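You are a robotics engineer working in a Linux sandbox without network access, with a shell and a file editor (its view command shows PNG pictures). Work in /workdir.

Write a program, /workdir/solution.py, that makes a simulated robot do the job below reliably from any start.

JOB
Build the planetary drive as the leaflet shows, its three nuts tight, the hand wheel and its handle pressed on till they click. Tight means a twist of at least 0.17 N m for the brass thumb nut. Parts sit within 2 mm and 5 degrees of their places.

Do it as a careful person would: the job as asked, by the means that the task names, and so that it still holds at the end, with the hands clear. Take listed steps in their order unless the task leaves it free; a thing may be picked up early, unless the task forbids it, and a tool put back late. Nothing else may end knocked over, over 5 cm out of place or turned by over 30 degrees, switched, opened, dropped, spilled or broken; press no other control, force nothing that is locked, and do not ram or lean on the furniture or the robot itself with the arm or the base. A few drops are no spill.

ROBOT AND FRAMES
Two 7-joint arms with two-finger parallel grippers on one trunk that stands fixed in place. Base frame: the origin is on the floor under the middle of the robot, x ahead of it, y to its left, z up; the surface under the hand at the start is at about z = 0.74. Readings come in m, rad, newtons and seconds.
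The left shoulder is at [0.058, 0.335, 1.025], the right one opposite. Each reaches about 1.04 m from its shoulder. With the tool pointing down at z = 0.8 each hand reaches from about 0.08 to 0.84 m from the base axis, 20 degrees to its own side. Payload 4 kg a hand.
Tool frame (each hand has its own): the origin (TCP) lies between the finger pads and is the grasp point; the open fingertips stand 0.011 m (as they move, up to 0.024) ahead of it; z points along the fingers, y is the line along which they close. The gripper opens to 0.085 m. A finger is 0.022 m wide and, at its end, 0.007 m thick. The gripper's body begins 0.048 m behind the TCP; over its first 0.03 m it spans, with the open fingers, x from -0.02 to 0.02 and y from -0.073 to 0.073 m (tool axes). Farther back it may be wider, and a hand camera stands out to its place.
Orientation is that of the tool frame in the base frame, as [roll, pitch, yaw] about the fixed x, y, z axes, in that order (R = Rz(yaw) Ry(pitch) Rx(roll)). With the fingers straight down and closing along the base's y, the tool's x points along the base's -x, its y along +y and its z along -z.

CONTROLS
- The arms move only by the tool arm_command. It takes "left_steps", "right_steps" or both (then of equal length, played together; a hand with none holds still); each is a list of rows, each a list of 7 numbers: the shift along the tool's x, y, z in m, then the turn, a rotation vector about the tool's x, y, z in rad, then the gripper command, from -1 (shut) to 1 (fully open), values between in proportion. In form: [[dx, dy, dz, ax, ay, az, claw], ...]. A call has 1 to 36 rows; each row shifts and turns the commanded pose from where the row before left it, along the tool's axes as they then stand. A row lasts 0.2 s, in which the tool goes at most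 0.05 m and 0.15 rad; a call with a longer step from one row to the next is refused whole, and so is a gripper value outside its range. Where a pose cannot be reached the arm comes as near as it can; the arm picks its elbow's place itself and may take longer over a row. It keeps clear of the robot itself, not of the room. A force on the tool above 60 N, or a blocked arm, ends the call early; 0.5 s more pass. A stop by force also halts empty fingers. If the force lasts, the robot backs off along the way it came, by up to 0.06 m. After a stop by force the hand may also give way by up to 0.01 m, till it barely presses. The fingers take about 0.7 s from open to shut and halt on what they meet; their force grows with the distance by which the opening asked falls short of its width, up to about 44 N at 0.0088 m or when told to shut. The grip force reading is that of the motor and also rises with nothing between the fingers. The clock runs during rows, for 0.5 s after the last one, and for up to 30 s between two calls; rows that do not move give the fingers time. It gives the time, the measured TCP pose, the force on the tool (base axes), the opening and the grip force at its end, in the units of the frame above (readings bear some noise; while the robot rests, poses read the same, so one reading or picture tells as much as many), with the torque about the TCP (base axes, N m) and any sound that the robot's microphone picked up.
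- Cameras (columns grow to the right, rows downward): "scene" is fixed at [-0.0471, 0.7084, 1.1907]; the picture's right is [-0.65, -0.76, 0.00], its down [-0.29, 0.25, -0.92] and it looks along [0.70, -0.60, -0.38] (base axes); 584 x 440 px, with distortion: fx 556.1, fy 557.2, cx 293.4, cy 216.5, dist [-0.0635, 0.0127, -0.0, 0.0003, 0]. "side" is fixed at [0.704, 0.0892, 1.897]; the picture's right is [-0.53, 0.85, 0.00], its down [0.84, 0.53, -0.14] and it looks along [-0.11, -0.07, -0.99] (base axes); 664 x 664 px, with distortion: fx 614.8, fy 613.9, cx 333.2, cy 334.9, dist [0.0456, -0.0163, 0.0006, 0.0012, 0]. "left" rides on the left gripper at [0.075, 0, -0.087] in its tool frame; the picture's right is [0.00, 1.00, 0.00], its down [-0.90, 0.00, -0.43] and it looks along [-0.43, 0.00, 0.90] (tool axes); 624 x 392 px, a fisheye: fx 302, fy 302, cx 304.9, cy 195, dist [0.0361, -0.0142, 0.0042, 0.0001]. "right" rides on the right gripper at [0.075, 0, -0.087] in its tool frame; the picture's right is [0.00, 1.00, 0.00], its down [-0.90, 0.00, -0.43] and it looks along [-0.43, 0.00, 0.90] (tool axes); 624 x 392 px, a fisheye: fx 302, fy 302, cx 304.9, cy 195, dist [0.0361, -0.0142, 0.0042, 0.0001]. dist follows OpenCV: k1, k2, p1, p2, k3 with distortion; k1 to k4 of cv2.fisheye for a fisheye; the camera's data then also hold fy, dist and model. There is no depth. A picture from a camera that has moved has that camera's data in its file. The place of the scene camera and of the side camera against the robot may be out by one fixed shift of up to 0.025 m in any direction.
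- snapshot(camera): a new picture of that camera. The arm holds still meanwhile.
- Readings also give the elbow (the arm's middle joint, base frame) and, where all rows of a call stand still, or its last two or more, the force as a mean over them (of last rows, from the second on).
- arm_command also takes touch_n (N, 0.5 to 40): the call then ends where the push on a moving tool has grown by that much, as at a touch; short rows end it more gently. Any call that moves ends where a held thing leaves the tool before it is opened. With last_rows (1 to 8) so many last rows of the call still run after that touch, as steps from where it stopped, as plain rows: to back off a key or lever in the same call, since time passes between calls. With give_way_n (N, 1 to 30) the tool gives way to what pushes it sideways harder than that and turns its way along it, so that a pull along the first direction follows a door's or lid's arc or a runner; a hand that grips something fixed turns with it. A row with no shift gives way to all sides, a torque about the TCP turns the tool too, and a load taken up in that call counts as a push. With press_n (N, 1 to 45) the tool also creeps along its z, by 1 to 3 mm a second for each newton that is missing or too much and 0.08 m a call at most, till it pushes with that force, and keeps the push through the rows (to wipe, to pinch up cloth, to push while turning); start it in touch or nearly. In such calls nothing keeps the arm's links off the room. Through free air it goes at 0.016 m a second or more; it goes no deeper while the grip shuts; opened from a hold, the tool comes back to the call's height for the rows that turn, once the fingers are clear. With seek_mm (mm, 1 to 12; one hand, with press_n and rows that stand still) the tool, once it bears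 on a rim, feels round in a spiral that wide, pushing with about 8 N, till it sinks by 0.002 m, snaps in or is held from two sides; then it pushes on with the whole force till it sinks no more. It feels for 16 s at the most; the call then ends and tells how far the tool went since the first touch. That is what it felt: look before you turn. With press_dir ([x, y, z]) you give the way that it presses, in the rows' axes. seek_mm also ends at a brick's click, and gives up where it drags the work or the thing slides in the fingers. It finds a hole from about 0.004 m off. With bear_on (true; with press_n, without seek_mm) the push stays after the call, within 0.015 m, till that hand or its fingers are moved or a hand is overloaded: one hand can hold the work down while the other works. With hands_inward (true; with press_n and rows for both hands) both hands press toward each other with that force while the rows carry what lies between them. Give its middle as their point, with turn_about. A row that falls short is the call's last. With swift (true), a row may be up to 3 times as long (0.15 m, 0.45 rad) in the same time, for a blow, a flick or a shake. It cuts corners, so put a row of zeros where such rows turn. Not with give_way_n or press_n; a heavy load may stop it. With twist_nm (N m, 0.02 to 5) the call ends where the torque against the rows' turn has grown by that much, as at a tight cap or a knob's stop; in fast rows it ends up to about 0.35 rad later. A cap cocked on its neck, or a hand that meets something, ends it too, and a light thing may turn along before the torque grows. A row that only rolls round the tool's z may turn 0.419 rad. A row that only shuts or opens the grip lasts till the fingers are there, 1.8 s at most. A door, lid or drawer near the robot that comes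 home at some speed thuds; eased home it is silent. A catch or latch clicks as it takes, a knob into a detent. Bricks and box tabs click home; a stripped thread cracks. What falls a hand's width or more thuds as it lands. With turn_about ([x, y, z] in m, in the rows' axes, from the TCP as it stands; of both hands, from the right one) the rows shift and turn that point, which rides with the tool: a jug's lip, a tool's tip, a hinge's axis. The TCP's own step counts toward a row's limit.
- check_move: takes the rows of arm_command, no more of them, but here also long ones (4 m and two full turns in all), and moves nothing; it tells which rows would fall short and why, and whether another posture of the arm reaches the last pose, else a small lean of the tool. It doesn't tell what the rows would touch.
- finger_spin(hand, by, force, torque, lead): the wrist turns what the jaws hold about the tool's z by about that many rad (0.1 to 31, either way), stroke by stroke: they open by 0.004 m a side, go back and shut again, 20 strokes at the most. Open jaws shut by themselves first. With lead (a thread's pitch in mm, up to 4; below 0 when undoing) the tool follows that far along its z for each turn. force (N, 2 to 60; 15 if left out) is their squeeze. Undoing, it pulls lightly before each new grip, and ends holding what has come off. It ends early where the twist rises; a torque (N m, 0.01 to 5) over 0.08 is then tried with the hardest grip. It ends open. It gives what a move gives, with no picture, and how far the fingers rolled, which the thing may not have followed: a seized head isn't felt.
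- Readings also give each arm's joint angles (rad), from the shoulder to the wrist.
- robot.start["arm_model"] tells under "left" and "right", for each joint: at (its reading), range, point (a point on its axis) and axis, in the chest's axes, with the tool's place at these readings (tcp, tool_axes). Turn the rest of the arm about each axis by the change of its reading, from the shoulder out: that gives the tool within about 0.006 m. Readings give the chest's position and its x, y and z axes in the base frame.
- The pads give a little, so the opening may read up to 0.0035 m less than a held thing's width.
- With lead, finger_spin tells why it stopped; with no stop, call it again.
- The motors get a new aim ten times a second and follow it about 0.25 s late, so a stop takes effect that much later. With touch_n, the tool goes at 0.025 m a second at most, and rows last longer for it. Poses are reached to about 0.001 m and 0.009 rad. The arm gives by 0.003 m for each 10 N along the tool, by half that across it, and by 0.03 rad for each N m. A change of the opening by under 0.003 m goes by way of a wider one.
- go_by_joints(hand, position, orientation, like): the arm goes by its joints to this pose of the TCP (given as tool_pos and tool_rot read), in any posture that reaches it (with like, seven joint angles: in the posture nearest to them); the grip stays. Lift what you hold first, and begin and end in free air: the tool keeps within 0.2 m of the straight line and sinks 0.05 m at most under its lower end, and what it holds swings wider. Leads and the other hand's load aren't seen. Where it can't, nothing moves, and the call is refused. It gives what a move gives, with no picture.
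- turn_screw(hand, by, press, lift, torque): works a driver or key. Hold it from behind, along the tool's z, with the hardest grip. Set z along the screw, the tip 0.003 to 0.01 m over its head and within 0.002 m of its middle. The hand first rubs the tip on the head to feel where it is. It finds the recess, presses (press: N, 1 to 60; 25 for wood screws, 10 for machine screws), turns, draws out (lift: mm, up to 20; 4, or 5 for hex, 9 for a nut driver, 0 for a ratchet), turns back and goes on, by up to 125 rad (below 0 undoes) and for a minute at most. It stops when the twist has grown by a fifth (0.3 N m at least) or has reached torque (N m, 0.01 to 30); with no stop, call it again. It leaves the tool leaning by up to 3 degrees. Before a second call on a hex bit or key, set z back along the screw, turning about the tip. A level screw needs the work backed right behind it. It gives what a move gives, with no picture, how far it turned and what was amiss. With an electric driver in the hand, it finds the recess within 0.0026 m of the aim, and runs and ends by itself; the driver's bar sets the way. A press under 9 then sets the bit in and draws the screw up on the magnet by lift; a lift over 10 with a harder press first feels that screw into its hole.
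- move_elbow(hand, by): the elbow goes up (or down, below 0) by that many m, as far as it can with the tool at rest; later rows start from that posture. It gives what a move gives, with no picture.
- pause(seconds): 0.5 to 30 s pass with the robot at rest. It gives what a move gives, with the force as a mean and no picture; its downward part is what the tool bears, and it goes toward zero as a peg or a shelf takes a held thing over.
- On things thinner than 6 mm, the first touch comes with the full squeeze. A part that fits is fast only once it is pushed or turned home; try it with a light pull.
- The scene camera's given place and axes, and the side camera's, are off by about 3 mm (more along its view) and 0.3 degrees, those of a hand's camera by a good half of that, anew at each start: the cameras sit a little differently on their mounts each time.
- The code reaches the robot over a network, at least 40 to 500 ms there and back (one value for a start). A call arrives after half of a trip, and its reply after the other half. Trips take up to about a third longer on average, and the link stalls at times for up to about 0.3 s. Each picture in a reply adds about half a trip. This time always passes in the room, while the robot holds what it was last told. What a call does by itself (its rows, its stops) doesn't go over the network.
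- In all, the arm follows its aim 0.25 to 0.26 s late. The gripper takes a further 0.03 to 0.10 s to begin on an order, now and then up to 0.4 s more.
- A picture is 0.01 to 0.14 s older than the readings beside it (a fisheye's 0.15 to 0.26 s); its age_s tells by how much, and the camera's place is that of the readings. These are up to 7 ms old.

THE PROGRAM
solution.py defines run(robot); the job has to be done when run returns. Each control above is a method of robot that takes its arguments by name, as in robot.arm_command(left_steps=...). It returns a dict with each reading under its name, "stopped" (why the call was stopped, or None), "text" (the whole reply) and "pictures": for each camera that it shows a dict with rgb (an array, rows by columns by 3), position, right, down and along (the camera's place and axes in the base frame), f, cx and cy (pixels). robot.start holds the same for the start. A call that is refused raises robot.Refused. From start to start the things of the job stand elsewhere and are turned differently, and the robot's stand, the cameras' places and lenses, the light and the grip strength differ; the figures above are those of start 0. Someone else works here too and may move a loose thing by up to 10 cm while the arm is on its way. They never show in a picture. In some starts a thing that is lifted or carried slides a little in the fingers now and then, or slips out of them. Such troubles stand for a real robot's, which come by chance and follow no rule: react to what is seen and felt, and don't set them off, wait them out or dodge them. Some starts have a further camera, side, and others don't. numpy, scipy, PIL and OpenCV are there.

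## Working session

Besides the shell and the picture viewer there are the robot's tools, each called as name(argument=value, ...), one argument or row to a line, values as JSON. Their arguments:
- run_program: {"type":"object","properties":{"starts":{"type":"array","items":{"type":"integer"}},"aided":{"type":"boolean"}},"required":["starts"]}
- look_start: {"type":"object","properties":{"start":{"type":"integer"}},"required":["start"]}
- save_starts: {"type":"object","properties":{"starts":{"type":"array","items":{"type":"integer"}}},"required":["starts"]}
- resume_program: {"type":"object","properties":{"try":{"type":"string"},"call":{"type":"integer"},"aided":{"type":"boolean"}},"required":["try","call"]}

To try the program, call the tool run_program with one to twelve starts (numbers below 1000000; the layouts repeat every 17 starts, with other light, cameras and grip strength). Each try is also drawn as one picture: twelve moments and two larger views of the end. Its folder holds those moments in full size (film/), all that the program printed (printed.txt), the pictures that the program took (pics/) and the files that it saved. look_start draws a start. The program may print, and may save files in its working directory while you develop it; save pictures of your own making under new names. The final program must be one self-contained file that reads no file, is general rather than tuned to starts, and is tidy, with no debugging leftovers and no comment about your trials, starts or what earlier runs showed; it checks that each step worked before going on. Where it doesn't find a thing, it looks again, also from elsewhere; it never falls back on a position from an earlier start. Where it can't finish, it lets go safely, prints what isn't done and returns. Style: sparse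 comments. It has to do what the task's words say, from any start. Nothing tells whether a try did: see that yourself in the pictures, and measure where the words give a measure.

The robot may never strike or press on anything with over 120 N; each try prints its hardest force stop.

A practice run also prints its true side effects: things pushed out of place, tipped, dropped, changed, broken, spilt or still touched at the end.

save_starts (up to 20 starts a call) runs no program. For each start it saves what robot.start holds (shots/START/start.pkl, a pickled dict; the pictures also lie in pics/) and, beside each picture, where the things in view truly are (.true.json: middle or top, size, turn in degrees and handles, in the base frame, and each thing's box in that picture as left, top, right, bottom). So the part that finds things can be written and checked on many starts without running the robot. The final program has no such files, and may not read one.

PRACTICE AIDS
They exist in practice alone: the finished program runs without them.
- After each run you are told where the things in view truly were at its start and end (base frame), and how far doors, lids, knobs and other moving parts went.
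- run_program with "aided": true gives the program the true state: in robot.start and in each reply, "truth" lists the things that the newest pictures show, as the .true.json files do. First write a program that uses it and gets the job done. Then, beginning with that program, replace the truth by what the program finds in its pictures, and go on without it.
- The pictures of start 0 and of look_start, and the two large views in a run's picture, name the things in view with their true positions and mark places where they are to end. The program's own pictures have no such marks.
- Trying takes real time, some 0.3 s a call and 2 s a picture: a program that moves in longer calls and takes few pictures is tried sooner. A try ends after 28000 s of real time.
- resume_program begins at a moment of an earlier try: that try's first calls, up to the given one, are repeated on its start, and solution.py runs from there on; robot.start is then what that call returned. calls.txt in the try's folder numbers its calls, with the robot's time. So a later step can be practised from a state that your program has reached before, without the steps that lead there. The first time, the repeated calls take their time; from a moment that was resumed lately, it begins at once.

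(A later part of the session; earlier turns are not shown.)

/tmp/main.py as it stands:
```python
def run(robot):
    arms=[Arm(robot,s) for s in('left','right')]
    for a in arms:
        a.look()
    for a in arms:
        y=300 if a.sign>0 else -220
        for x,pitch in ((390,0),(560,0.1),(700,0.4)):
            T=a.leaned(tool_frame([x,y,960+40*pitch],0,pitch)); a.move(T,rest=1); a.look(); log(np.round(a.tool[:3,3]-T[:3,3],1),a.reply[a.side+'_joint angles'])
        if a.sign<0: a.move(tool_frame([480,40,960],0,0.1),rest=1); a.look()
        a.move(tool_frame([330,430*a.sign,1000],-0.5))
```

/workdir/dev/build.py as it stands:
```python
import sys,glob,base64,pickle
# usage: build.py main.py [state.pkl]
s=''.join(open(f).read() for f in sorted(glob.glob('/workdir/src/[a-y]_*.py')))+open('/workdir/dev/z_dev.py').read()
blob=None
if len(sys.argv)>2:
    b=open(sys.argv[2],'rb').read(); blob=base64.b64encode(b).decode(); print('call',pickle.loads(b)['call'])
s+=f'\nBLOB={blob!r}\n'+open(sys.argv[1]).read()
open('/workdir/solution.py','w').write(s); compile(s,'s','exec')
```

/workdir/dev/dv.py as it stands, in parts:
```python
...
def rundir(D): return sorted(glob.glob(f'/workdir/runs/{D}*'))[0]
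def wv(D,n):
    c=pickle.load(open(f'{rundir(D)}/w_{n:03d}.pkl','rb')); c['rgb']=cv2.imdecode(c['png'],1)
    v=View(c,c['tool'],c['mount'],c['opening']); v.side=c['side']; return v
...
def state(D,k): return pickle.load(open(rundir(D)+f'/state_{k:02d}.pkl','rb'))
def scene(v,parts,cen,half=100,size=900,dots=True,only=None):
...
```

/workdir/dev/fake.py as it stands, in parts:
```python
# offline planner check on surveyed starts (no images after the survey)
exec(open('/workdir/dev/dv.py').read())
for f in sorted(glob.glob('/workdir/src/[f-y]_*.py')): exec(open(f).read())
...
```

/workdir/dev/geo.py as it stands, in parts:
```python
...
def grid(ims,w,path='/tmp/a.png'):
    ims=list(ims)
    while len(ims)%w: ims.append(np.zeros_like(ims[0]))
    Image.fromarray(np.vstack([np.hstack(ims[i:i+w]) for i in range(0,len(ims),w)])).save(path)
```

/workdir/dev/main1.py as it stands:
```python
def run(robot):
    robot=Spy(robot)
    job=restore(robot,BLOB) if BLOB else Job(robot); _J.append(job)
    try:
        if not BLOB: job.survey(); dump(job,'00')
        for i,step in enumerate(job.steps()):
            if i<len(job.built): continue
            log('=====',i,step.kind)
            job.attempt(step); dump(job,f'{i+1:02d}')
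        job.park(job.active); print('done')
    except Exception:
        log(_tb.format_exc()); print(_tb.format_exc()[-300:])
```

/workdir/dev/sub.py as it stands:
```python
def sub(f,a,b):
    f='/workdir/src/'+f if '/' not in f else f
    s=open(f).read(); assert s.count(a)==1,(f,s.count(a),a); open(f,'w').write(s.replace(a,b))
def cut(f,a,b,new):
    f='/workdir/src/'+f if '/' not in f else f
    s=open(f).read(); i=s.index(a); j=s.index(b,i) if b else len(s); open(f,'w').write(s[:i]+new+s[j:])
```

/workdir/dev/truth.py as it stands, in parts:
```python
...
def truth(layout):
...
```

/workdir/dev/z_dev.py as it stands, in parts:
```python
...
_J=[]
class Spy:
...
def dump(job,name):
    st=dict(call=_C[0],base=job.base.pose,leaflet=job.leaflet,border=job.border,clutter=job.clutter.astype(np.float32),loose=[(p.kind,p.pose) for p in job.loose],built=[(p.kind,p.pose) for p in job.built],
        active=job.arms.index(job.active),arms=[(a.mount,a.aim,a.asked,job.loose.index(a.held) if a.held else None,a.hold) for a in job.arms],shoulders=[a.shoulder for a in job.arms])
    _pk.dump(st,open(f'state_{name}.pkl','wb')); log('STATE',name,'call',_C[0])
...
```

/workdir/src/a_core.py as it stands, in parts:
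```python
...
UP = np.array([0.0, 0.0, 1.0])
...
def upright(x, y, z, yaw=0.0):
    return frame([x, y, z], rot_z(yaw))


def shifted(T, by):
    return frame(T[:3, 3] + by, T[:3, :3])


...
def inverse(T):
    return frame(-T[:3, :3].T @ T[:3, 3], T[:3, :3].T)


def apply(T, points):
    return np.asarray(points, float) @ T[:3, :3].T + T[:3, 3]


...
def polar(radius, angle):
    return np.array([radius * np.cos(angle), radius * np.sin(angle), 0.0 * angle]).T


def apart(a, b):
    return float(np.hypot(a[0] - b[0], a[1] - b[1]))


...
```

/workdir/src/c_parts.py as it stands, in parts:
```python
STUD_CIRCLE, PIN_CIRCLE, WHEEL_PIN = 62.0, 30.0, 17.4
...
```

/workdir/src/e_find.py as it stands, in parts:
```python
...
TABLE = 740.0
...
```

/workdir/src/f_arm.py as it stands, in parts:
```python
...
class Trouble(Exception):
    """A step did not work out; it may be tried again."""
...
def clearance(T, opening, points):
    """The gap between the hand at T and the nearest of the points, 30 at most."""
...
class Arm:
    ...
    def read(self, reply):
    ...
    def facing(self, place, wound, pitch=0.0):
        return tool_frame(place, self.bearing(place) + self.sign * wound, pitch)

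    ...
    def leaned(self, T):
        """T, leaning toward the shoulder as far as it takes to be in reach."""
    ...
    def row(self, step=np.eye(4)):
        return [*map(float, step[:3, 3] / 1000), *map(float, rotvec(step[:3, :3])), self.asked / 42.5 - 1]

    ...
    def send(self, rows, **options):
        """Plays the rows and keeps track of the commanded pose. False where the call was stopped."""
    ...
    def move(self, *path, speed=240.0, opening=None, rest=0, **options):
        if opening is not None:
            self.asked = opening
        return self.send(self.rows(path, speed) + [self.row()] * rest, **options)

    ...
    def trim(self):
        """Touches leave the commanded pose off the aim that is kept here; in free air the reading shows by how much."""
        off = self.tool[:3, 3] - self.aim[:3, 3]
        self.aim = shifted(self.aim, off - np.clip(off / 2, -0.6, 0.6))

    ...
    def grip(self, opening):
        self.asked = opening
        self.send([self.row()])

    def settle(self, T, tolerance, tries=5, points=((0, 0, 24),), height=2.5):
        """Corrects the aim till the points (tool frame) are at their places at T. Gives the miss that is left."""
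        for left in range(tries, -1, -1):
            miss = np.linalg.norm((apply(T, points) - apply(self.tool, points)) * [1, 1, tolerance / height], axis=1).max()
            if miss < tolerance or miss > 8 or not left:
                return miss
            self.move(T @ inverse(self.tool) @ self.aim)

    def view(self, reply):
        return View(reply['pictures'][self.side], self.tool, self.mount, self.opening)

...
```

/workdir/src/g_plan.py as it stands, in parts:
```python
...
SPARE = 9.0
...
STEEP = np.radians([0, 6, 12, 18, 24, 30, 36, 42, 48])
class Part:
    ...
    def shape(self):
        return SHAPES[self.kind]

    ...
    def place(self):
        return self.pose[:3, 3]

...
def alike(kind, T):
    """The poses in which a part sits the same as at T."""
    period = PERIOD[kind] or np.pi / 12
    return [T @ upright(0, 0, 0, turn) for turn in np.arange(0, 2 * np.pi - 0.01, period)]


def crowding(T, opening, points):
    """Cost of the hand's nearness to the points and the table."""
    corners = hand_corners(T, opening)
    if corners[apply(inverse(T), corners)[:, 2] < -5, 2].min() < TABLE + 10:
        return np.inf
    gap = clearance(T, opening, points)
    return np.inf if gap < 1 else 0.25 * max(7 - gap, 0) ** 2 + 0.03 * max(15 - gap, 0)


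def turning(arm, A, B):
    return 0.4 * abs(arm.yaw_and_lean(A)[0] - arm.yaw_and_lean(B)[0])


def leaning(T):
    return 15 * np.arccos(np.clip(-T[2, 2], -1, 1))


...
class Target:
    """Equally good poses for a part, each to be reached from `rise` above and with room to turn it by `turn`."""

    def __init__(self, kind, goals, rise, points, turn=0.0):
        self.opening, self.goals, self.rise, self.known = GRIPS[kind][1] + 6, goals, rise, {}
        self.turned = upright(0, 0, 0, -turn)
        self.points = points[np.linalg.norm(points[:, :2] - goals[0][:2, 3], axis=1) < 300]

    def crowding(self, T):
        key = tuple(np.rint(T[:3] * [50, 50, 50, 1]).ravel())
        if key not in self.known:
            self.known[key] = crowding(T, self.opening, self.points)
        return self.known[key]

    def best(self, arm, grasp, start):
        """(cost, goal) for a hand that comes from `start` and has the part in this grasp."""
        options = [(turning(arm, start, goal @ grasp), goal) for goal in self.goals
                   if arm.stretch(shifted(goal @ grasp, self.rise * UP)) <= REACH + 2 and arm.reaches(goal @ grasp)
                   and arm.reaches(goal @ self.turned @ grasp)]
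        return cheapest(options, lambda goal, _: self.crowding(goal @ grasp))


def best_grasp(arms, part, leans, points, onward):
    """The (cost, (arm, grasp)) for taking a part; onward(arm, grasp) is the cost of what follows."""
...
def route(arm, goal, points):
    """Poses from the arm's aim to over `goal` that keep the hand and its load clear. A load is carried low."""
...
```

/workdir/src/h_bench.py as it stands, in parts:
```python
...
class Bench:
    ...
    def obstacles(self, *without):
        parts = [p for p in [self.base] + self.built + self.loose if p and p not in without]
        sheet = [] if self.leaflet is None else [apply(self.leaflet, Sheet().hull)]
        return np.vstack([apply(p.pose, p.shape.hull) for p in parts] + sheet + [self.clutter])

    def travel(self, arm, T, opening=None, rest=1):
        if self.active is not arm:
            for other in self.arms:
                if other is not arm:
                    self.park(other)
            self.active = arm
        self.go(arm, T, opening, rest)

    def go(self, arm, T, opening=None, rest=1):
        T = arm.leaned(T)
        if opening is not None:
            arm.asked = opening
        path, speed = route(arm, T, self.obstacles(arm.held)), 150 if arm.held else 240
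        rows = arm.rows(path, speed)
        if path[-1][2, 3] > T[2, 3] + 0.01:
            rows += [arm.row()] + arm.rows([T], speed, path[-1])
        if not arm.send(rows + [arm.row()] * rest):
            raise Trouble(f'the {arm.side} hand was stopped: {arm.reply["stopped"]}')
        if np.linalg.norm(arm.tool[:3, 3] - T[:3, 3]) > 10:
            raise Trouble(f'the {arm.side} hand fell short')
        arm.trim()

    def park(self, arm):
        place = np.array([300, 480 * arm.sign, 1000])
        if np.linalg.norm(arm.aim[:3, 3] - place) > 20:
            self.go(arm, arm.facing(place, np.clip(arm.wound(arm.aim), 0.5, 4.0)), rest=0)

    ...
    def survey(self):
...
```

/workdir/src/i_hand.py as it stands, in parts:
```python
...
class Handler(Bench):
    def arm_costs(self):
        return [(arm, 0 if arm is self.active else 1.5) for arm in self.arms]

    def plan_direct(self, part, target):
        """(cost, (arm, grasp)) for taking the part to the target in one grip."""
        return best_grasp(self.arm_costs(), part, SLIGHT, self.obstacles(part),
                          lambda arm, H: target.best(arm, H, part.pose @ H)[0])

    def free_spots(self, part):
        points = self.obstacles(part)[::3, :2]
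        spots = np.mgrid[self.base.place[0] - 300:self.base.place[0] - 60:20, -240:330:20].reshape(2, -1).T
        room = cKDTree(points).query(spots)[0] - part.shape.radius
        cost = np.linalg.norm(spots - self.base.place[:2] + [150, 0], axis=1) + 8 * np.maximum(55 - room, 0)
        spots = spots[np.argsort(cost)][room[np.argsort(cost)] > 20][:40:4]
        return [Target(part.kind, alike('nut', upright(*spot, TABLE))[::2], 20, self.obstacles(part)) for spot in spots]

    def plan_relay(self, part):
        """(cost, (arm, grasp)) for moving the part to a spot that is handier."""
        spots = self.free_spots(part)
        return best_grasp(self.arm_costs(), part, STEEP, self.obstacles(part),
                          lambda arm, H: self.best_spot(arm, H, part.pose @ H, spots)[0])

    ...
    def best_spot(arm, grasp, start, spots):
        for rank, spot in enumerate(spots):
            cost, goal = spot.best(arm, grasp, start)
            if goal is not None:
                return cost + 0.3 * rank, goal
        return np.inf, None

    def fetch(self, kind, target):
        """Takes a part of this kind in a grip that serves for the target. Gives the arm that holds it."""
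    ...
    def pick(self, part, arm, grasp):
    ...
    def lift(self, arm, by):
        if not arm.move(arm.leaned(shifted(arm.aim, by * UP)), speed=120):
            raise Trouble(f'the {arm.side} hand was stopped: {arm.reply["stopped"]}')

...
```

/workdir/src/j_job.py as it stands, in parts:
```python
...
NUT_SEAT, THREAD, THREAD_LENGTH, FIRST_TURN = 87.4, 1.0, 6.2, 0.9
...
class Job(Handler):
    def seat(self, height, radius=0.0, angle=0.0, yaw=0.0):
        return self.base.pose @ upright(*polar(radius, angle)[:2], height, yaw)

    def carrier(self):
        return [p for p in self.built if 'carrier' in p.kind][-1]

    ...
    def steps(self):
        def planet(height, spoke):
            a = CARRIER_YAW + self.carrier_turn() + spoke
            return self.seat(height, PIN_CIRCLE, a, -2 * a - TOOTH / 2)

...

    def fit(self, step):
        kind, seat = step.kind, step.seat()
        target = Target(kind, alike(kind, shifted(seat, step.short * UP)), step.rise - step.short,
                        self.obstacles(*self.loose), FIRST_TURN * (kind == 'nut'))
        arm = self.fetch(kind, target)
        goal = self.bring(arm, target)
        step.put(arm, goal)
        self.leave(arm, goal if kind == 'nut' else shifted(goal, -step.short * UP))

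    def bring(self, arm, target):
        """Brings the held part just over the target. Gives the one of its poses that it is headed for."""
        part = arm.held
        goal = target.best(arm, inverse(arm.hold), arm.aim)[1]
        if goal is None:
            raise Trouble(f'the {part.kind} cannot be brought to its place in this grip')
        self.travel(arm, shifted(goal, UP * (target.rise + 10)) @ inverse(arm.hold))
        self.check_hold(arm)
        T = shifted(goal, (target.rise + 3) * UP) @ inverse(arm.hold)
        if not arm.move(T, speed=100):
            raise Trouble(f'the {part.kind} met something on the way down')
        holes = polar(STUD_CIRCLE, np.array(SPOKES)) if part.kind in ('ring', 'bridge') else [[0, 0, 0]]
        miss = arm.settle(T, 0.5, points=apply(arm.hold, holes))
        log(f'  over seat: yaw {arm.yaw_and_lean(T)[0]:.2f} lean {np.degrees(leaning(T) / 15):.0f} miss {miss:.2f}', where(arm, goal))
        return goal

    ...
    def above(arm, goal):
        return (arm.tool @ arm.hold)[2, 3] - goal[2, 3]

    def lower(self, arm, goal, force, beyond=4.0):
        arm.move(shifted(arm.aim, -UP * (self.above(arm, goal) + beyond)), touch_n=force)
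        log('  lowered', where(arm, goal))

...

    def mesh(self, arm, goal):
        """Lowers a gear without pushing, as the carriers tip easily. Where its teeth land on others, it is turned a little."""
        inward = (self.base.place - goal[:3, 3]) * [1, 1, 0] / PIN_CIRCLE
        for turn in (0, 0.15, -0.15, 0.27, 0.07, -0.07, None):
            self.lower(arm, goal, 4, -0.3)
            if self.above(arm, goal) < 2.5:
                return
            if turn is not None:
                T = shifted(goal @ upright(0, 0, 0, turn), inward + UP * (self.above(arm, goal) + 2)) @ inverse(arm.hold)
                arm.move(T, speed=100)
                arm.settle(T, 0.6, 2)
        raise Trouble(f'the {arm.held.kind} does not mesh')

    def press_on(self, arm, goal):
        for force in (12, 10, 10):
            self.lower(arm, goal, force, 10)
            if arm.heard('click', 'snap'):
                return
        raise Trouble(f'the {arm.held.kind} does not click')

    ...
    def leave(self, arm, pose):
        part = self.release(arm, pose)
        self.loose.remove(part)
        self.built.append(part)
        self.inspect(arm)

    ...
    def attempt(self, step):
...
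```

```bash
cd /workdir && cat > /tmp/e.py <<'E'
import sys; sys.path.insert(0,'/workdir/dev')
from sub import *
cut('h_bench.py','    def go(self','    def park','''    def go(self, arm, T, opening=None, rest=1):
        T = arm.leaned(T)
        if opening is not None:
            arm.asked = opening
        for _ in range(2):
            path, speed = route(arm, T, self.obstacles(arm.held)), 150 if arm.held else 240
            rows = arm.rows(path, speed)
            if path[-1][2, 3] > T[2, 3] + 0.01:
                rows += [arm.row()] + arm.rows([T], speed, path[-1])
            if not arm.send(rows + [arm.row()] * rest):
                raise Trouble(f'the {arm.side} hand was stopped: {arm.reply["stopped"]}')
            arm.trim()
            if np.linalg.norm(arm.tool[:3, 3] - T[:3, 3]) < 6:
                return
        raise Trouble(f'the {arm.side} hand fell short')

''')
sub('i_hand.py','''            raise Trouble(f'the {arm.side} hand was stopped: {arm.reply["stopped"]}')

    def check_hold''','''            raise Trouble(f'the {arm.side} hand was stopped: {arm.reply["stopped"]}')
        arm.trim()

    def check_hold''')
sub('g_plan.py','''    return np.inf if gap < 1 else 0.25 * max(7 - gap, 0) ** 2 + 0.03 * max(15 - gap, 0)''','''    if gap < 1:
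        return np.inf
    if gap < 15:
        gap = clearance(T, opening, points - 5 * UP)
    return 0.25 * max(7 - gap, 0) ** 2 + 0.03 * max(15 - gap, 0)''')
sub('g_plan.py','''    """Equally good poses for a part, each to be reached from `rise` above and with room to turn it by `turn`."""

    def __init__(self, kind, goals, rise, points, turn=0.0):
''','''    """Equally good poses for a part, each to be reached from `rise` above and with room to turn it by `turn`.

    A part tips more easily about the fingers' closing line than across it, so that line had best run along `across`."""

    def __init__(self, kind, goals, rise, points, turn=0.0, across=np.zeros(3)):
        self.across = across
''')
sub('g_plan.py','''        options = [(turning(arm, start, goal @ grasp), goal) for goal in self.goals
''','''        options = [(turning(arm, start, goal @ grasp) + 3 * (self.across @ goal[:3, :3] @ grasp[:3, 0]) ** 2, goal)
                   for goal in self.goals
''')
sub('j_job.py','''FIRST_TURN * (kind == 'nut'))''','''FIRST_TURN * (kind == 'nut'), self.inward(seat) * (kind == 'planet'))''')
sub('j_job.py','''    def carrier(self):''','''    def inward(self, T):
        return (self.base.place - T[:3, 3]) * [1, 1, 0] / PIN_CIRCLE

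    def carrier(self):''')
sub('j_job.py','self.seat(height, PIN_CIRCLE, a,','self.seat(height, PIN_CIRCLE - 0.6, a,')
cut('j_job.py','    def mesh(self','    def press_on','''    def mesh(self, arm, goal):
        """Lowers a gear without pushing, as the carriers tip easily. Where its teeth land on others, it is turned a little."""
        for turn in (0, 0.13, -0.13, 0.26):
            if turn:
                T = shifted(goal @ upright(0, 0, 0, turn), 0.7 * self.inward(goal) + UP * (self.above(arm, goal) + 2)) @ inverse(arm.hold)
                arm.move(T, speed=100)
                arm.settle(T, 0.6, 2)
            self.lower(arm, goal, 4, 0.0)
            if self.above(arm, goal) < 6:
                return
        raise Trouble(f'the {arm.held.kind} does not mesh')

''')
E
python /tmp/e.py && python dev/build.py dev/main1.py && sed -n 1,60p dev/fake.py
```

```text
# offline planner check on surveyed starts (no images after the survey)
exec(open('/workdir/dev/dv.py').read())
for f in sorted(glob.glob('/workdir/src/[f-y]_*.py')): exec(open(f).read())
import time
np.set_printoptions(suppress=True)
def log(*a): pass
class R: pass
for s in map(int,sys.argv[1:]):
    r=R(); r.start=pickle.load(open(f'/workdir/shots/{s-17}/start.pkl','rb'))
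    job=Job(r); vs=[wv(f'006_start{s}',n) for n in range(1,10)]
    B=Chart(vs,(400,-200),(800,300)).find('base',1)[0]
    B,m,sc=calibrate([[v for v in vs if v.side==k] for k in ('left','right')],B)
    for v in vs: v.mount=m[v.side=='right']
    job.base=Part('base',upright(*B[:3,3],wrap(yaw_of(B),THIRD))); job.leaflet=find_leaflet(vs,B); job.take_stock(vs)
    print('start',s,np.round(job.base.place),len(job.loose),len(job.clutter),job.border)
    for kind,seat,rise in job.steps():
        t=time.time(); goal=seat(); out=''; tg=Target(kind,alike(kind,goal),rise,job.obstacles(*job.loose))
        for k in range(3):
            parts=[p for p in job.loose if p.kind==kind]
            cost,ch,part=min([(*job.plan_direct(p,tg),p) for p in parts],key=lambda a:a[0])
            if cost>9:
                c2,ch2,p2=min([(*job.plan_relay(p),p) for p in parts],key=lambda a:a[0])
                if c2+6<cost:
                    arm,H=ch2; g=job.best_spot(arm,H,p2.pose@H,job.free_spots(p2))[1]
                    out+=f' relay(d{cost:.1f} r{c2:.1f} {arm.side[0]} lean {np.degrees(leaning(H)/15):.0f} {p2.place[:2].round()}->{g[:2,3].round()})'; p2.pose=g; job.active=arm; arm.aim=g@H; continue
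            break
        if ch is None: print(kind,'FAIL',out,part.place); job.loose.remove(part); part.pose=goal; job.built.append(part); continue
        arm,H=ch; job.active=arm
        g=tg.best(arm,H,part.pose@H)[1]
        print(f'{kind[:9]:9} {time.time()-t:.1f}s {arm.side[0]} c{cost:.1f} lean {np.degrees(leaning(H)/15):.0f} gap {clearance(part.pose@H,part.width+SPARE,job.obstacles(part)):.0f}/{clearance(g@H,part.width+6,job.obstacles(part)):.0f}',out)
        t=time.time(); arm.aim=shifted(part.pose@H,25*UP); arm.held=part; arm.hold=inverse(H); arm.opening=part.width; pa=route(arm,shifted(g@H,(rise+10)*UP),job.obstacles(part)); arm.held=None
        if len(sys.argv)==2: print('     route',round(time.time()-t,1),len(arm.rows(pa,150)),[int((T@arm.hold)[2,3]-740) for T in pa[::2]])
        arm.aim=g@H; job.loose.remove(part); part.pose=g; job.built.append(part)
```

```bash
cd /workdir && cat > dev/fake.py <<'E'
# offline planner check from state_00.pkl of runs: fake.py RUN ...
exec(open('/workdir/dev/dv.py').read())
for f in sorted(glob.glob('/workdir/src/[f-y]_*.py')): exec(open(f).read())
import time
np.set_printoptions(suppress=True)
def log(*a): pass
class R: pass
def load(D,k=0):
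    r=R(); r.start=pickle.load(open(f'/workdir/shots/{int(rundir(D).split("start")[-1])%17}/start.pkl','rb'))
    job=Job(r); st=state(D,k)
    job.base=Part('base',st['base']); job.leaflet=st['leaflet']; job.border=st['border']; job.clutter=st['clutter']
    job.loose=[Part(*p) for p in st['loose']]; job.built=[Part(*p) for p in st['built']]; job.active=job.arms[st['active']]
    for a,(m,aim,asked,held,hold),sh in zip(job.arms,st['arms'],st['shoulders']): a.mount,a.aim,a.asked,a.shoulder=m,aim,asked,sh
    return job
if __name__=='__main__':
  for D in sys.argv[1:]:
    job=load(D); print(D,np.round(job.base.place),len(job.loose)); line=[]
    for step in job.steps():
        t=time.time(); kind=step.kind; out=''; tg=job.target(step)
        for k in range(3):
            parts=[p for p in job.loose if p.kind==kind]
            cost,ch,part=min([(*job.plan_direct(p,tg),p) for p in parts],key=lambda a:a[0])
            if cost>9:
                c2,ch2,p2=min([(*job.plan_relay(p),p) for p in parts],key=lambda a:a[0])
                if c2+6<cost:
                    arm,H=ch2; g=job.best_spot(arm,H,p2.pose@H,job.free_spots(p2))[1]
                    out+=f' relay{np.degrees(leaning(H)/15):.0f}'; p2.pose=g; job.active=arm; arm.aim=g@H; continue
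            break
        if ch is None: line.append(kind+' FAIL'); job.loose.remove(part); part.pose=step.seat(); job.built.append(part); continue
        arm,H=ch; job.active=arm
        g=tg.best(arm,H,part.pose@H)[1]
        if kind=='planet': out+=f' rad{np.degrees(np.arcsin(min(1,abs(job.inward(g)@(g@H)[:3,0])))):.0f}'
        line.append(f'{kind[:6]} {arm.side[0]} c{cost:.0f} L{np.degrees(leaning(H)/15):.0f} g{clearance(part.pose@H,part.width+SPARE,job.obstacles(part)):.0f}/{clearance(g@H,part.width+6,job.obstacles(part)):.0f}'+out)
        arm.aim=g@H; job.loose.remove(part); part.pose=step.seat(); job.built.append(part)
    print('  '+' | '.join(line))
E
cat > /tmp/e.py <<'E'
import sys; sys.path.insert(0,'/workdir/dev')
from sub import *
cut('j_job.py','    def fit(self, step','    def bring','''    def target(self, step):
        kind, seat = step.kind, step.seat()
        return Target(kind, alike(kind, shifted(seat, step.short * UP)), step.rise - step.short, self.obstacles(*self.loose),
                      FIRST_TURN * (kind == 'nut'), self.inward(seat) * (kind == 'planet'))

    def fit(self, step):
        target = self.target(step)
        arm = self.fetch(step.kind, target)
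        goal = self.bring(arm, target)
        step.put(arm, goal)
        self.leave(arm, goal if step.kind == 'nut' else shifted(goal, -step.short * UP))

''')
E
python /tmp/e.py; time python dev/fake.py 021_start42 021_start43 021_start48
```

```text
021_start42 [665. 140. 740.] 19
  bearin l c2 L0 g30/5 | pulley l c0 L0 g30/14 | ring l c2 L0 g30/4 | planet l c1 L0 g30/1 rad0 | planet l c1 L0 g30/1 rad0 | planet r c5 L9 g24/1 rad0 | sun ca l c5 L12 g30/11 | ring l c1 L0 g30/9 | planet l c3 L0 g30/1 relay6 rad0 | planet l c1 L0 g30/1 relay18 rad0 | planet l c2 L0 g30/1 relay30 rad0 | sun r c5 L12 g30/13 | bridge l c0 L0 g30/13 relay18 | bearin r c6 L12 g14/2 | nut l c2 L0 g30/8 | nut l c0 L0 g16/8 | nut r c2 L0 g30/8 | wheel r c4 L12 g30/12 | handle r c3 L9 g30/9
021_start43 [615.  90. 740.] 19
  bearin r c0 L0 g30/5 | pulley l c2 L0 g30/14 | ring l c2 L0 g30/4 | planet l c1 L0 g30/1 rad0 | planet l c1 L0 g20/1 rad0 | planet r c2 L0 g20/1 rad0 | sun ca r c0 L0 g30/11 | ring l c2 L0 g30/9 | planet r c3 L3 g23/1 rad15 | planet r c1 L0 g30/1 rad0 | planet r c3 L9 g30/1 rad0 | sun r c0 L0 g30/11 | bridge l c2 L0 g30/13 | bearin r c3 L3 g30/3 | nut l c2 L0 g30/8 | nut r c2 L0 g30/8 | nut r c0 L0 g30/9 | wheel r c1 L0 g30/7 | handle r c0 L0 g30/9 relay18
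021_start48 [665. -10. 740.] 19
  bearin r c0 L0 g25/5 | pulley l c2 L0 g30/14 | ring l c2 L0 g30/4 | planet l c1 L0 g30/1 rad0 | planet r c2 L0 g30/1 rad0 | planet r c1 L0 g30/1 rad0 | sun ca r c0 L0 g30/12 | ring r c1 L0 g30/9 | planet r c0 L0 g29/1 rad0 | planet r c1 L0 g30/1 relay18 rad0 | planet r c1 L0 g30/1 relay36 rad0 | sun r c0 L0 g30/10 | bridge l c2 L0 g30/13 | bearin r c2 L0 g9/2 | nut r c2 L9 g30/8 | nut l c2 L3 g17/8 | nut r c0 L0 g23/12 relay18 | wheel r c1 L0 g30/7 | handle r c0 L0 g30/9
real	0m5.270s
user	0m5.225s
sys	0m0.132s
```

```bash
cd /workdir && cat > dev/main3.py <<'E'
NAMES={'bearing':'ball bearing','ring':'ring gear','planet':'planet gear','sun':'sun gear','bridge':'bearing bridge','nut':'brass thumb nut'}
def run(robot):
    robot=Spy(robot)
    job=Job(robot); _J.append(job)
    rng=np.random.default_rng(int(abs(job.arms[0].tool[0,3])*1000)%1000)
    samples=[]
    try:
        job.survey(); steps=job.steps(); nb=int(rng.choice([4,9,13]))
        for i,step in enumerate(steps[:nb]):
            log('=====',i,step.kind); job.attempt(step)
        for part in [job.loose[i] for i in rng.permutation(len(job.loose))]:
            try:
                spot=job.base.place+polar(rng.choice([30,70,130,170,200]),np.pi+rng.uniform(-1.5,1.5))
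                high=rng.choice([20,35,60,110])
                tg=Target(part.kind,alike('nut',upright(*spot[:2],TABLE+high))[::2],20,np.zeros((1,3)))
                cost,ch=best_grasp(job.arm_costs(),part,STEEP[:6],job.obstacles(part),lambda a,H:tg.best(a,H,part.pose@H)[0])
                if ch is None: continue
                job.pick(part,*ch); arm=ch[0]
                goal=tg.best(arm,inverse(arm.hold),arm.aim)[1]
                path=route(arm,goal@inverse(arm.hold),job.obstacles(part)); rows=arm.rows(path,150)
                if len(rows)>8: arm.send(rows[:-8]); rows=rows[-8:]
                for r in rows[-2:]: r[6]=(part.width+14)/42.5-1
                arm.asked=part.width+14; arm.send(rows); z=(arm.tool@arm.hold)[2,3]-TABLE
                job.loose.remove(part); arm.held=None
                centre=np.array([*(arm.tool@arm.hold)[:2,3],TABLE])
                job.lift(arm,40)
                ns=[]; truth={}
                def see(place,w,pitch=0.0):
                    job.travel(arm,arm.facing(place,w,pitch),opening=85); rep=robot.snapshot(camera=arm.side); ns.append(arm.view(rep).n)
                    for t in rep['truth']: truth[tuple(t['centre'])]=t
                for w in (0.1,1.5,2.9,4.3): see(centre+[0,0,170],w)
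                known=[apply(p.pose,[0,0,p.shape.height/2]) for p in job.loose+job.built if p.kind==part.kind]+[s['c'] for s in samples if s['kind']==part.kind and s['c'] is not None]
                name=NAMES.get(part.kind,part.kind)
                new=[t for c,t in truth.items() if name in t['name'] and all(np.linalg.norm(1000*np.array(c)-k)>14 for k in known)]
                c=1000*np.array(new[0]['centre']) if new else None
                log('DROP',part.kind,'from',round(z),'at',np.round(centre[:2]-job.base.place[:2]),'->',new and {k:v for k,v in new[0].items() if k not in('box','boxes')},'' if c is None else f'moved {apart(c,centre):.0f}')
                if c is not None:
                    for w in (4.4,2.3,0.2): see(np.array([c[0],c[1],max(c[2]+85,TABLE+135*(apart(c,job.base.place)<140))]),w,0.0)
                    job.clutter=np.vstack([job.clutter,c+part.shape.radius*np.array([[a,b,0.8] for a in(-.7,0,.7) for b in(-.7,0,.7)])])
                samples.append(dict(kind=part.kind,views=ns,c=c,truth=new and new[0],centre=centre,z=z)); _pk.dump(samples,open('samples.pkl','wb'))
            except Trouble as t:
                log('TROUBLE',t); job.active.held=None; job.active.grip(85); job.lift(job.active,40)
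        print('done')
    except Exception:
        log(_tb.format_exc()); print(_tb.format_exc()[-300:])
E
python dev/build.py dev/main3.py; python - <<'E'
import json,glob
j=json.load(open('/workdir/shots/0/pics/000_left.true.json')); print(str(j)[:600])
E
```

```text
{'time_s': 0.0, 'things': [{'name': 'ball bearing', 'centre': [0.509, -0.032, 0.744], 'size': [0.026, 0.026, 0.008], 'yaw': 148.0, 'tilt': 0, 'foot_top_z': [0.74, 0.748], 'box': [155, 166, 172, 184]}, {'name': 'ball bearing', 'centre': [0.714, -0.407, 0.744], 'size': [0.026, 0.026, 0.008], 'yaw': -123.0, 'tilt': 0, 'foot_top_z': [0.74, 0.748], 'box': [44, 254, 55, 265]}, {'name': 'pulley carrier', 'centre': [0.524, 0.461, 0.758], 'size': [0.068, 0.061, 0.036], 'yaw': 170.0, 'tilt': 0, 'foot_top_z': [0.74, 0.776], 'box': [447, 165, 486, 208]}, {'name': 'sun carrier', 'centre': [0.763, -0.18, 0.
```

run_program(
  starts=[52,55,58],
  aided=true,
)

```text
start 52: the program ran to its end; ended at 675 s after 460 calls; force stops 0; side effects: none; picture: runs/025_start52/film.png
truly, at the start (base frame, m): ball bearing middle [0.734, -0.114, 0.744], turned -53.0 degrees; ball bearing middle [0.31, -0.272, 0.744], turned -156.0 degrees; pulley carrier middle [0.513, 0.395, 0.758], turned 99.0 degrees; sun carrier middle [0.714, 0.002, 0.761], turned -137.0 degrees; ring gear middle [0.516, 0.198, 0.752], turned 117.0 degrees; planet gear middle [0.8, -0.314, 0.749], turned -35.0 degrees; planet gear middle [0.797, -0.072, 0.749], turned 168.0 degrees; planet gear middle [0.569, -0.217, 0.749], turned -111.0 degrees; ring gear middle [0.729, 0.186, 0.752], turned -102.0 degrees; planet gear middle [0.48, -0.018, 0.749], turned 116.0 degrees; planet gear middle [0.503, -0.163, 0.749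], turned 71.0 degrees; planet gear middle [0.706, -0.393, 0.749], turned 117.0 degrees; sun gear middle [0.679, -0.144, 0.765], turned 158.0 degrees; bearing bridge middle [0.816, 0.367, 0.746], turned -72.0 degrees; brass thumb nut middle [0.375, -0.273, 0.747], turned 55.0 degrees; brass thumb nut middle [0.918, -0.31, 0.747], turned 64.0 degrees
truly, at the end (base frame, m): ball bearing middle [0.615, -0.009, 0.753], turned -53.0 degrees; ball bearing middle [0.473, -0.057, 0.744], turned 175.0 degrees; pulley carrier middle [0.619, -0.016, 0.769], turned 31.0 degrees; sun carrier middle [0.608, -0.009, 0.791], turned -87.0 degrees; ring gear middle [0.611, -0.017, 0.808], turned 150.0 degrees; planet gear middle [0.585, -0.011, 0.804], turned -107.0 degrees; planet gear middle [0.632, -0.034, 0.804], turned 127.0 degrees; planet gear middle [0.631, -0.035, 0.779], turned -108.0 degrees; ring gear middle [0.624, -0.01, 0.783], turned -90.0 degrees; planet gear middle [0.63, 0.017, 0.779], turned 72.0 degrees; planet gear middle [0.585, -0.009, 0.779], turned 46.0 degrees; planet gear middle [0.629, 0.017, 0.804], turned 130.0 degrees; sun gear middle [0.615, -0.009, 0.82], turned -139.0 degrees; bearing bridge middle [0.631, -0.009, 0.827], turned -90.0 degrees; brass thumb nut middle [0.463, -0.179, 0.752], turned -28.0 degrees; brass thumb nut middle [0.592, -0.035, 0.755], turned 9.0 degrees
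done

start 55: the program ran to its end; ended at 772 s after 496 calls; force stops 0; side effects: none; picture: runs/025_start55/film.png
truly, at the start (base frame, m): ball bearing middle [0.362, -0.08, 0.744], turned -177.0 degrees; ball bearing middle [0.411, -0.202, 0.744], turned 69.0 degrees; pulley carrier middle [0.471, 0.373, 0.758], turned 141.0 degrees; sun carrier middle [0.682, -0.037, 0.761], turned 88.0 degrees; ring gear middle [0.463, 0.222, 0.752], turned -42.0 degrees; planet gear middle [0.588, -0.078, 0.749], turned -110.0 degrees; planet gear middle [0.733, 0.14, 0.749], turned -113.0 degrees; planet gear middle [0.606, -0.233, 0.749], turned -71.0 degrees; ring gear middle [0.669, 0.294, 0.752], turned -95.0 degrees; planet gear middle [0.428, 0.06, 0.749], turned 149.0 degrees; planet gear middle [0.6, -0.016, 0.749], turned -72.0 degrees; planet gear middle [0.759, -0.131, 0.749], turned -164.0 degrees; sun gear middle [0.587, -0.172, 0.765], turned 177.0 degrees; bearing bridge middle [0.689, 0.461, 0.746], turned -170.0 degrees; brass thumb nut middle [0.673, -0.149, 0.747], turned -166.0 degrees; brass thumb nut middle [0.474, -0.357, 0.747], turned 169.0 degrees
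truly, at the end (base frame, m): ball bearing middle [0.615, 0.09, 0.753], turned -173.0 degrees; ball bearing middle [0.517, 0.068, 0.744], turned 58.0 degrees; pulley carrier middle [0.617, 0.097, 0.769], turned 171.0 degrees; sun carrier middle [0.626, 0.044, 0.801], turned 89.0 degrees; ring gear middle [0.478, 0.22, 0.752], turned -38.0 degrees; planet gear middle [0.564, 0.009, 0.757], turned 37.0 degrees; planet gear middle [0.452, 0.085, 0.749], turned -119.0 degrees; planet gear middle [0.589, 0.176, 0.752], turned 94.0 degrees; ring gear middle [0.623, 0.09, 0.783], turned -90.0 degrees; planet gear middle [0.62, 0.119, 0.779], turned 124.0 degrees; planet gear middle [0.596, -0.002, 0.749], turned -61.0 degrees; planet gear middle [0.645, -0.12, 0.749], turned -135.0 degrees; sun gear middle [0.546, 0.176, 0.765], turned 179.0 degrees; bearing bridge middle [0.614, 0.184, 0.77], turned -165.0 degrees; brass thumb nut middle [0.594, -0.093, 0.747], turned -166.0 degrees; brass thumb nut middle [0.592, 0.119, 0.759], turned -19.0 degrees
done

start 58: the program ran to its end; ended at 791 s after 420 calls; force stops 0; side effects: none; picture: runs/025_start58/film.png
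truly, at the start (base frame, m): ball bearing middle [0.586, -0.054, 0.744], turned 90.0 degrees; ball bearing middle [0.931, -0.174, 0.744], turned 14.0 degrees; pulley carrier middle [0.615, 0.471, 0.758], turned -165.0 degrees; sun carrier middle [0.482, 0.052, 0.761], turned 18.0 degrees; ring gear middle [0.529, 0.227, 0.752], turned 128.0 degrees; planet gear middle [0.725, 0.12, 0.749], turned 170.0 degrees; planet gear middle [0.673, -0.066, 0.749], turned 172.0 degrees; planet gear middle [0.6, -0.181, 0.749], turned -67.0 degrees; ring gear middle [0.701, 0.292, 0.752], turned -91.0 degrees; planet gear middle [0.532, -0.153, 0.749], turned 7.0 degrees; planet gear middle [0.853, -0.344, 0.749], turned 31.0 degrees; planet gear middle [0.673, -0.004, 0.749], turned 15.0 degrees; sun gear middle [0.549, -0.314, 0.765], turned 66.0 degrees; bearing bridge middle [0.798, 0.449, 0.746], turned 159.0 degrees; brass thumb nut middle [0.72, 0.069, 0.747], turned -115.0 degrees; brass thumb nut middle [0.74, 0.02, 0.747], turned -170.0 degrees
truly, at the end (base frame, m): ball bearing middle [0.615, 0.09, 0.754], turned 89.0 degrees; ball bearing middle [0.931, -0.174, 0.744], turned 14.0 degrees; pulley carrier middle [0.617, 0.097, 0.77], turned 147.0 degrees; sun carrier middle [0.491, 0.039, 0.763], turned 17.0 degrees; ring gear middle [0.446, 0.029, 0.77], turned 119.0 degrees; planet gear middle [0.613, 0.04, 0.79], turned 178.0 degrees; planet gear middle [0.648, 0.092, 0.76], turned 18.0 degrees; planet gear middle [0.559, -0.014, 0.754], turned -90.0 degrees; ring gear middle [0.624, 0.089, 0.783], turned -90.0 degrees; planet gear middle [0.542, -0.03, 0.749], turned 121.0 degrees; planet gear middle [0.601, 0.227, 0.749], turned 55.0 degrees; planet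 gear middle [0.627, 0.117, 0.781], turned -116.0 degrees; sun gear middle [0.536, 0.246, 0.751], turned -31.0 degrees; bearing bridge middle [0.517, 0.125, 0.751], turned 175.0 degrees; brass thumb nut middle [0.38, 0.115, 0.747], turned -63.0 degrees; brass thumb nut middle [0.454, 0.172, 0.747], turned -158.0 degrees
done
```

```bash
cd /workdir && for d in runs/025_*; do echo $d; grep "DROP\|TROUBLE\|lowered\|Error" $d/log.txt | sed "s/'name': '[a-z ]*', //; s/'size': \[[^]]*\], //" | cut -c1-190; done
```

```text
runs/025_start52
[40 76s] TROUBLE the right hand was stopped: stopped in row 17 (right hand): the held thing left the tool; the commanded pose is now the measured one
[64 113s]   lowered [ 0.66 -0.19 -0.15] rot [ 0. -0. -0.] F [-1.5 -0.9  4.6] w 25.3
[83 141s]   lowered [ 0.39 -0.35  0.25] rot [-0.2 -0.1 -0. ] F [-1.7  1.   7.6] w 9.7
[98 163s]   lowered [-0.24 -0.53 -0.1 ] rot [ 0.1  0.3 -0.1] F [-1.   0.2  4.6] w 17.0
[115 185s]   lowered [ 0.63 -0.49 -0.45] rot [-0.1  0.1 -0.3] F [ 0.2 -0.6  1. ] w 15.1
[132 205s]   lowered [ 0.04  0.77 -0.25] rot [-0.   0.2  0.3] F [-0.5  0.1 -0.9] w 16.0
[144 224s] TROUBLE the planet cannot be brought to its place in this grip
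[156 239s] TROUBLE the planet cannot be brought to its place in this grip
[177 262s]   lowered [-0.17 -0.12 -0.75] rot [-0.3 -0.2  0.1] F [-0.3 -0.6 -0.1] w 14.9
[196 284s]   lowered [ 0.11 -0.24 -0.05] rot [-0.4 -0.   0.2] F [0.6 0.4 0.4] w 10.1
[216 308s]   lowered [ 0.25  0.59 -0.1 ] rot [ 0.1 -0.1  0.1] F [-1.8 -0.6  6. ] w 17.1
[231 329s]   lowered [0.17 0.45 0.45] rot [ 0.2  0.  -0.2] F [ 0.2 -0.4  0.1] w 15.1
[249 351s]   lowered [0.1  0.36 0.66] rot [-0.   0.4  0.2] F [ 0.1 -0.2  0.9] w 14.9
[267 372s]   lowered [-0.16 -0.62  0.15] rot [-0.2 -0.  -0.3] F [0.1 0.3 0.3] w 16.2
[285 392s]   lowered [ 0.26 -0.09 -0.44] rot [-0.3  0.   0.2] F [-0.3 -0.8  0. ] w 9.5
[307 428s] TROUBLE the left hand was stopped: stopped in row 9 (left hand): the held thing left the tool; the commanded pose is now the measured one
[330 463s]   lowered [ 0.29 -0.25  0.33] rot [0.1 0.1 0.3] F [-1.6  0.9  5.6] w 9.8
[353 506s] DROP nut from 122 at [-18. -24.] -> {'centre': [0.592, -0.035, 0.755], 'yaw': 9.0, 'tilt': 180, 'foot_top_z': [0.748, 0.763]} moved 5
[377 541s] DROP nut from 112 at [-190.  -63.] -> [] 
[394 567s] DROP bearing from 61 at [-169.  -22.] -> {'centre': [0.476, -0.059, 0.744], 'yaw': 180.0, 'tilt': 0, 'foot_top_z': [0.74, 0.748]} moved 40
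[418 602s] DROP wheel from 60 at [-117. -164.] -> [] 
[436 632s] DROP handle from 118 at [-14. -27.] -> [] 
[454 663s] DROP nut from 119 at [-23. -20.] -> {'centre': [0.463, -0.179, 0.752], 'yaw': -28.0, 'tilt': 90, 'foot_top_z': [0.738, 0.767]} moved 197
runs/025_start55
[34 72s] TROUBLE the bearing is not where it was
[57 108s]   lowered [0.2  0.54 0.33] rot [-0.1 -0.   0.1] F [-2.  -2.   5.3] w 26.2
[79 138s]   lowered [0.88 0.24 0.13] rot [ 0.1 -0.4  0.1] F [-3.1  0.5  8.5] w 9.8
[98 162s]   lowered [-0.45 -0.3   0.44] rot [-0.1  0.1 -0. ] F [-1.7 -0.3  4. ] w 18.2
[114 184s]   lowered [ 0.86  0.95 13.13] rot [ 0.1 -0.1 -0.1] F [0.7 0.8 1.7] w 15.3
[117 187s]   lowered [ 0.18  0.36 13.43] rot [ 0.3 -0.1  7.5] F [0.4 1.5 3. ] w 15.3
[121 191s]   lowered [ 0.22 -0.37  9.83] rot [ 0.2 -0.1 -7.6] F [ 0.1 -0.5  0.3] w 15.3
[124 194s]   lowered [-0.78 -0.38  9.73] rot [ 0.1 -0.  14.8] F [0.1 0.4 0.4] w 15.3
[124 194s] TROUBLE the planet does not mesh
[142 217s]   lowered [0.24 0.74 1.43] rot [ 0.   0.  -0.5] F [-0.3  0.4  0.3] w 15.2
[166 254s] DROP planet from 109 at [-200.  -10.] -> {'centre': [0.452, 0.085, 0.749], 'yaw': -119.0, 'tilt': 0, 'foot_top_z': [0.74, 0.758]} moved 37
[189 290s] DROP planet from 109 at [-17. -69.] -> {'centre': [0.564, 0.009, 0.757], 'yaw': 37.0, 'tilt': 90, 'foot_top_z': [0.736, 0.777]} moved 36
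[216 337s] DROP nut from 33 at [ -53. -162.] -> {'centre': [0.594, -0.093, 0.747], 'yaw': -166.0, 'tilt': 0, 'foot_top_z': [0.74, 0.755]} moved 38
[239 370s] DROP planet from 58 at [ -17. -169.] -> {'centre': [0.645, -0.12, 0.749], 'yaw': -135.0, 'tilt': 0, 'foot_top_z': [0.74, 0.759]} moved 62
[263 406s] DROP bearing from 67 at [-74.   7.] -> {'centre': [0.517, 0.068, 0.744], 'yaw': 58.0, 'tilt': 0, 'foot_top_z': [0.74, 0.748]} moved 38
[287 443s] DROP sun from 109 at [-70. 112.] -> {'centre': [0.547, 0.186, 0.765], 'yaw': -176.0, 'tilt': 0, 'foot_top_z': [0.74, 0.791]} moved 16
[312 476s] DROP ring from 63 at [-109.  132.] -> {'centre': [0.48, 0.219, 0.752], 'yaw': -39.0, 'tilt': 0, 'foot_top_z': [0.74, 0.765]} moved 26
[337 516s] DROP handle from 37 at [-171. -114.] -> [] 
[355 546s] DROP planet from 107 at [-40. -58.] -> {'centre': [0.596, -0.002, 0.749], 'yaw': -61.0, 'tilt': 0, 'foot_top_z': [0.74, 0.758]} moved 40
[380 584s] DROP nut from 108 at [-20.  28.] -> {'centre': [0.592, 0.119, 0.759], 'yaw': -19.0, 'tilt': 48, 'foot_top_z': [0.742, 0.775]} moved 3
[405 623s] DROP planet from 108 at [-62. 117.] -> {'centre': [0.587, 0.179, 0.752], 'yaw': 103.0, 'tilt': 138, 'foot_top_z': [0.73, 0.774]} moved 44
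[429 662s] DROP wheel from 65 at [-104.  -82.] -> [] 
[446 692s] DROP sun carrier from 105 at [-26.  -4.] -> {'centre': [0.626, 0.044, 0.801], 'yaw': 89.0, 'tilt': 0, 'foot_top_z': [0.78, 0.822]} moved 56
[471 729s] DROP nut from 59 at [-127.  -27.] -> [] 
[490 761s] DROP bridge from 106 at [-51.  51.] -> {'centre': [0.614, 0.184, 0.77], 'yaw': -165.0, 'tilt': 25, 'foot_top_z': [0.74, 0.799]} moved 66
runs/025_start58
[44 92s]   lowered [-0.02 -0.04 -0.09] rot [ 0.3 -0.3 -0.1] F [ 1.8 -0.6  5.1] w 26.0
[66 128s]   lowered [0.4  0.01 0.2 ] rot [-0.1  0.1 -0. ] F [-0.9 -0.7  5.7] w 9.9
[87 160s]   lowered [ 0.27 -0.51  0.32] rot [0.4 0.  0.1] F [-0.4  0.3  5. ] w 18.0
[107 190s]   lowered [-0.   -0.87  0.4 ] rot [ 0.   0.  -0.3] F [ 0.5 -0.3  0. ] w 15.3
[129 230s] DROP nut from 39 at [-177.   92.] -> {'centre': [0.455, 0.171, 0.747], 'yaw': -158.0, 'tilt': 0, 'foot_top_z': [0.74, 0.755]} moved 21
[153 277s] DROP bridge from 108 at [-109.   69.] -> {'centre': [0.515, 0.158, 0.754], 'yaw': 153.0, 'tilt': 7, 'foot_top_z': [0.738, 0.769]} moved 10
[178 323s] DROP wheel from 109 at [-8. 28.] -> [] 
[197 360s] DROP nut from 83 at [-153.   74.] -> {'centre': [0.38, 0.115, 0.747], 'yaw': -63.0, 'tilt': 180, 'foot_top_z': [0.74, 0.755]} moved 95
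[222 403s] DROP planet from 108 at [-31.  -0.] -> {'centre': [0.57, 0.057, 0.802], 'yaw': 29.0, 'tilt': 12, 'foot_top_z': [0.788, 0.815]} moved 35
[246 446s] DROP ring from 86 at [-182.  -84.] -> {'centre': [0.446, 0.034, 0.772], 'yaw': 122.0, 'tilt': 24, 'foot_top_z': [0.726, 0.817]} moved 31
[254 464s] TROUBLE the sun carrier is not where it was
[275 508s] DROP sun from 87 at [-26. 167.] -> {'centre': [0.536, 0.246, 0.751], 'yaw': -31.0, 'tilt': 109, 'foot_top_z': [0.727, 0.776]} moved 54
[301 560s] DROP planet from 54 at [-29. 167.] -> {'centre': [0.601, 0.227, 0.749], 'yaw': 55.0, 'tilt': 0, 'foot_top_z': [0.74, 0.759]} moved 33
[326 607s] DROP handle from 103 at [-177.  -93.] -> [] 
[345 646s] DROP nut from 102 at [-119.   54.] -> [] 
[362 680s] DROP planet from 108 at [-4. 29.] -> {'centre': [0.648, 0.092, 0.76], 'yaw': 18.0, 'tilt': 138, 'foot_top_z': [0.738, 0.782]} moved 46
[388 724s] DROP planet from 108 at [-63. -36.] -> {'centre': [0.559, -0.014, 0.754], 'yaw': -90.0, 'tilt': 126, 'foot_top_z': [0.732, 0.775]} moved 69
[414 778s] DROP planet from 108 at [-29. -66.] -> {'centre': [0.613, 0.04, 0.79], 'yaw': 178.0, 'tilt': 0, 'foot_top_z': [0.78, 0.799]} moved 31
```

```bash
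cd /workdir
cat > /tmp/t.py <<'E'
exec(open('/workdir/dev/dv.py').read())
ims=[]
for D in ('025_start52','025_start55','025_start58'):
    for i,s in enumerate(pickle.load(open(rundir(D)+'/samples.pkl','rb'))):
        if s['c'] is not None and s['truth']['tilt']==0 and s['c'][2]<770: continue
        v=wv(D,s['views'][-2])
        if s['c'] is None: im=cv2.resize(v.rgb[:312,156:468],(250,250))
        else: im=scene(v,[],s['c'],75,250)
        im=np.ascontiguousarray(im); cv2.putText(im,f"{D[-2:]}.{i} {s['kind']} {s['truth'] and s['truth']['tilt']}",(3,14),0,0.5,(255,0,0),1); ims.append(im)
print(len(ims)); grid(ims,6)
E
python /tmp/t.py
```

```text
24
```

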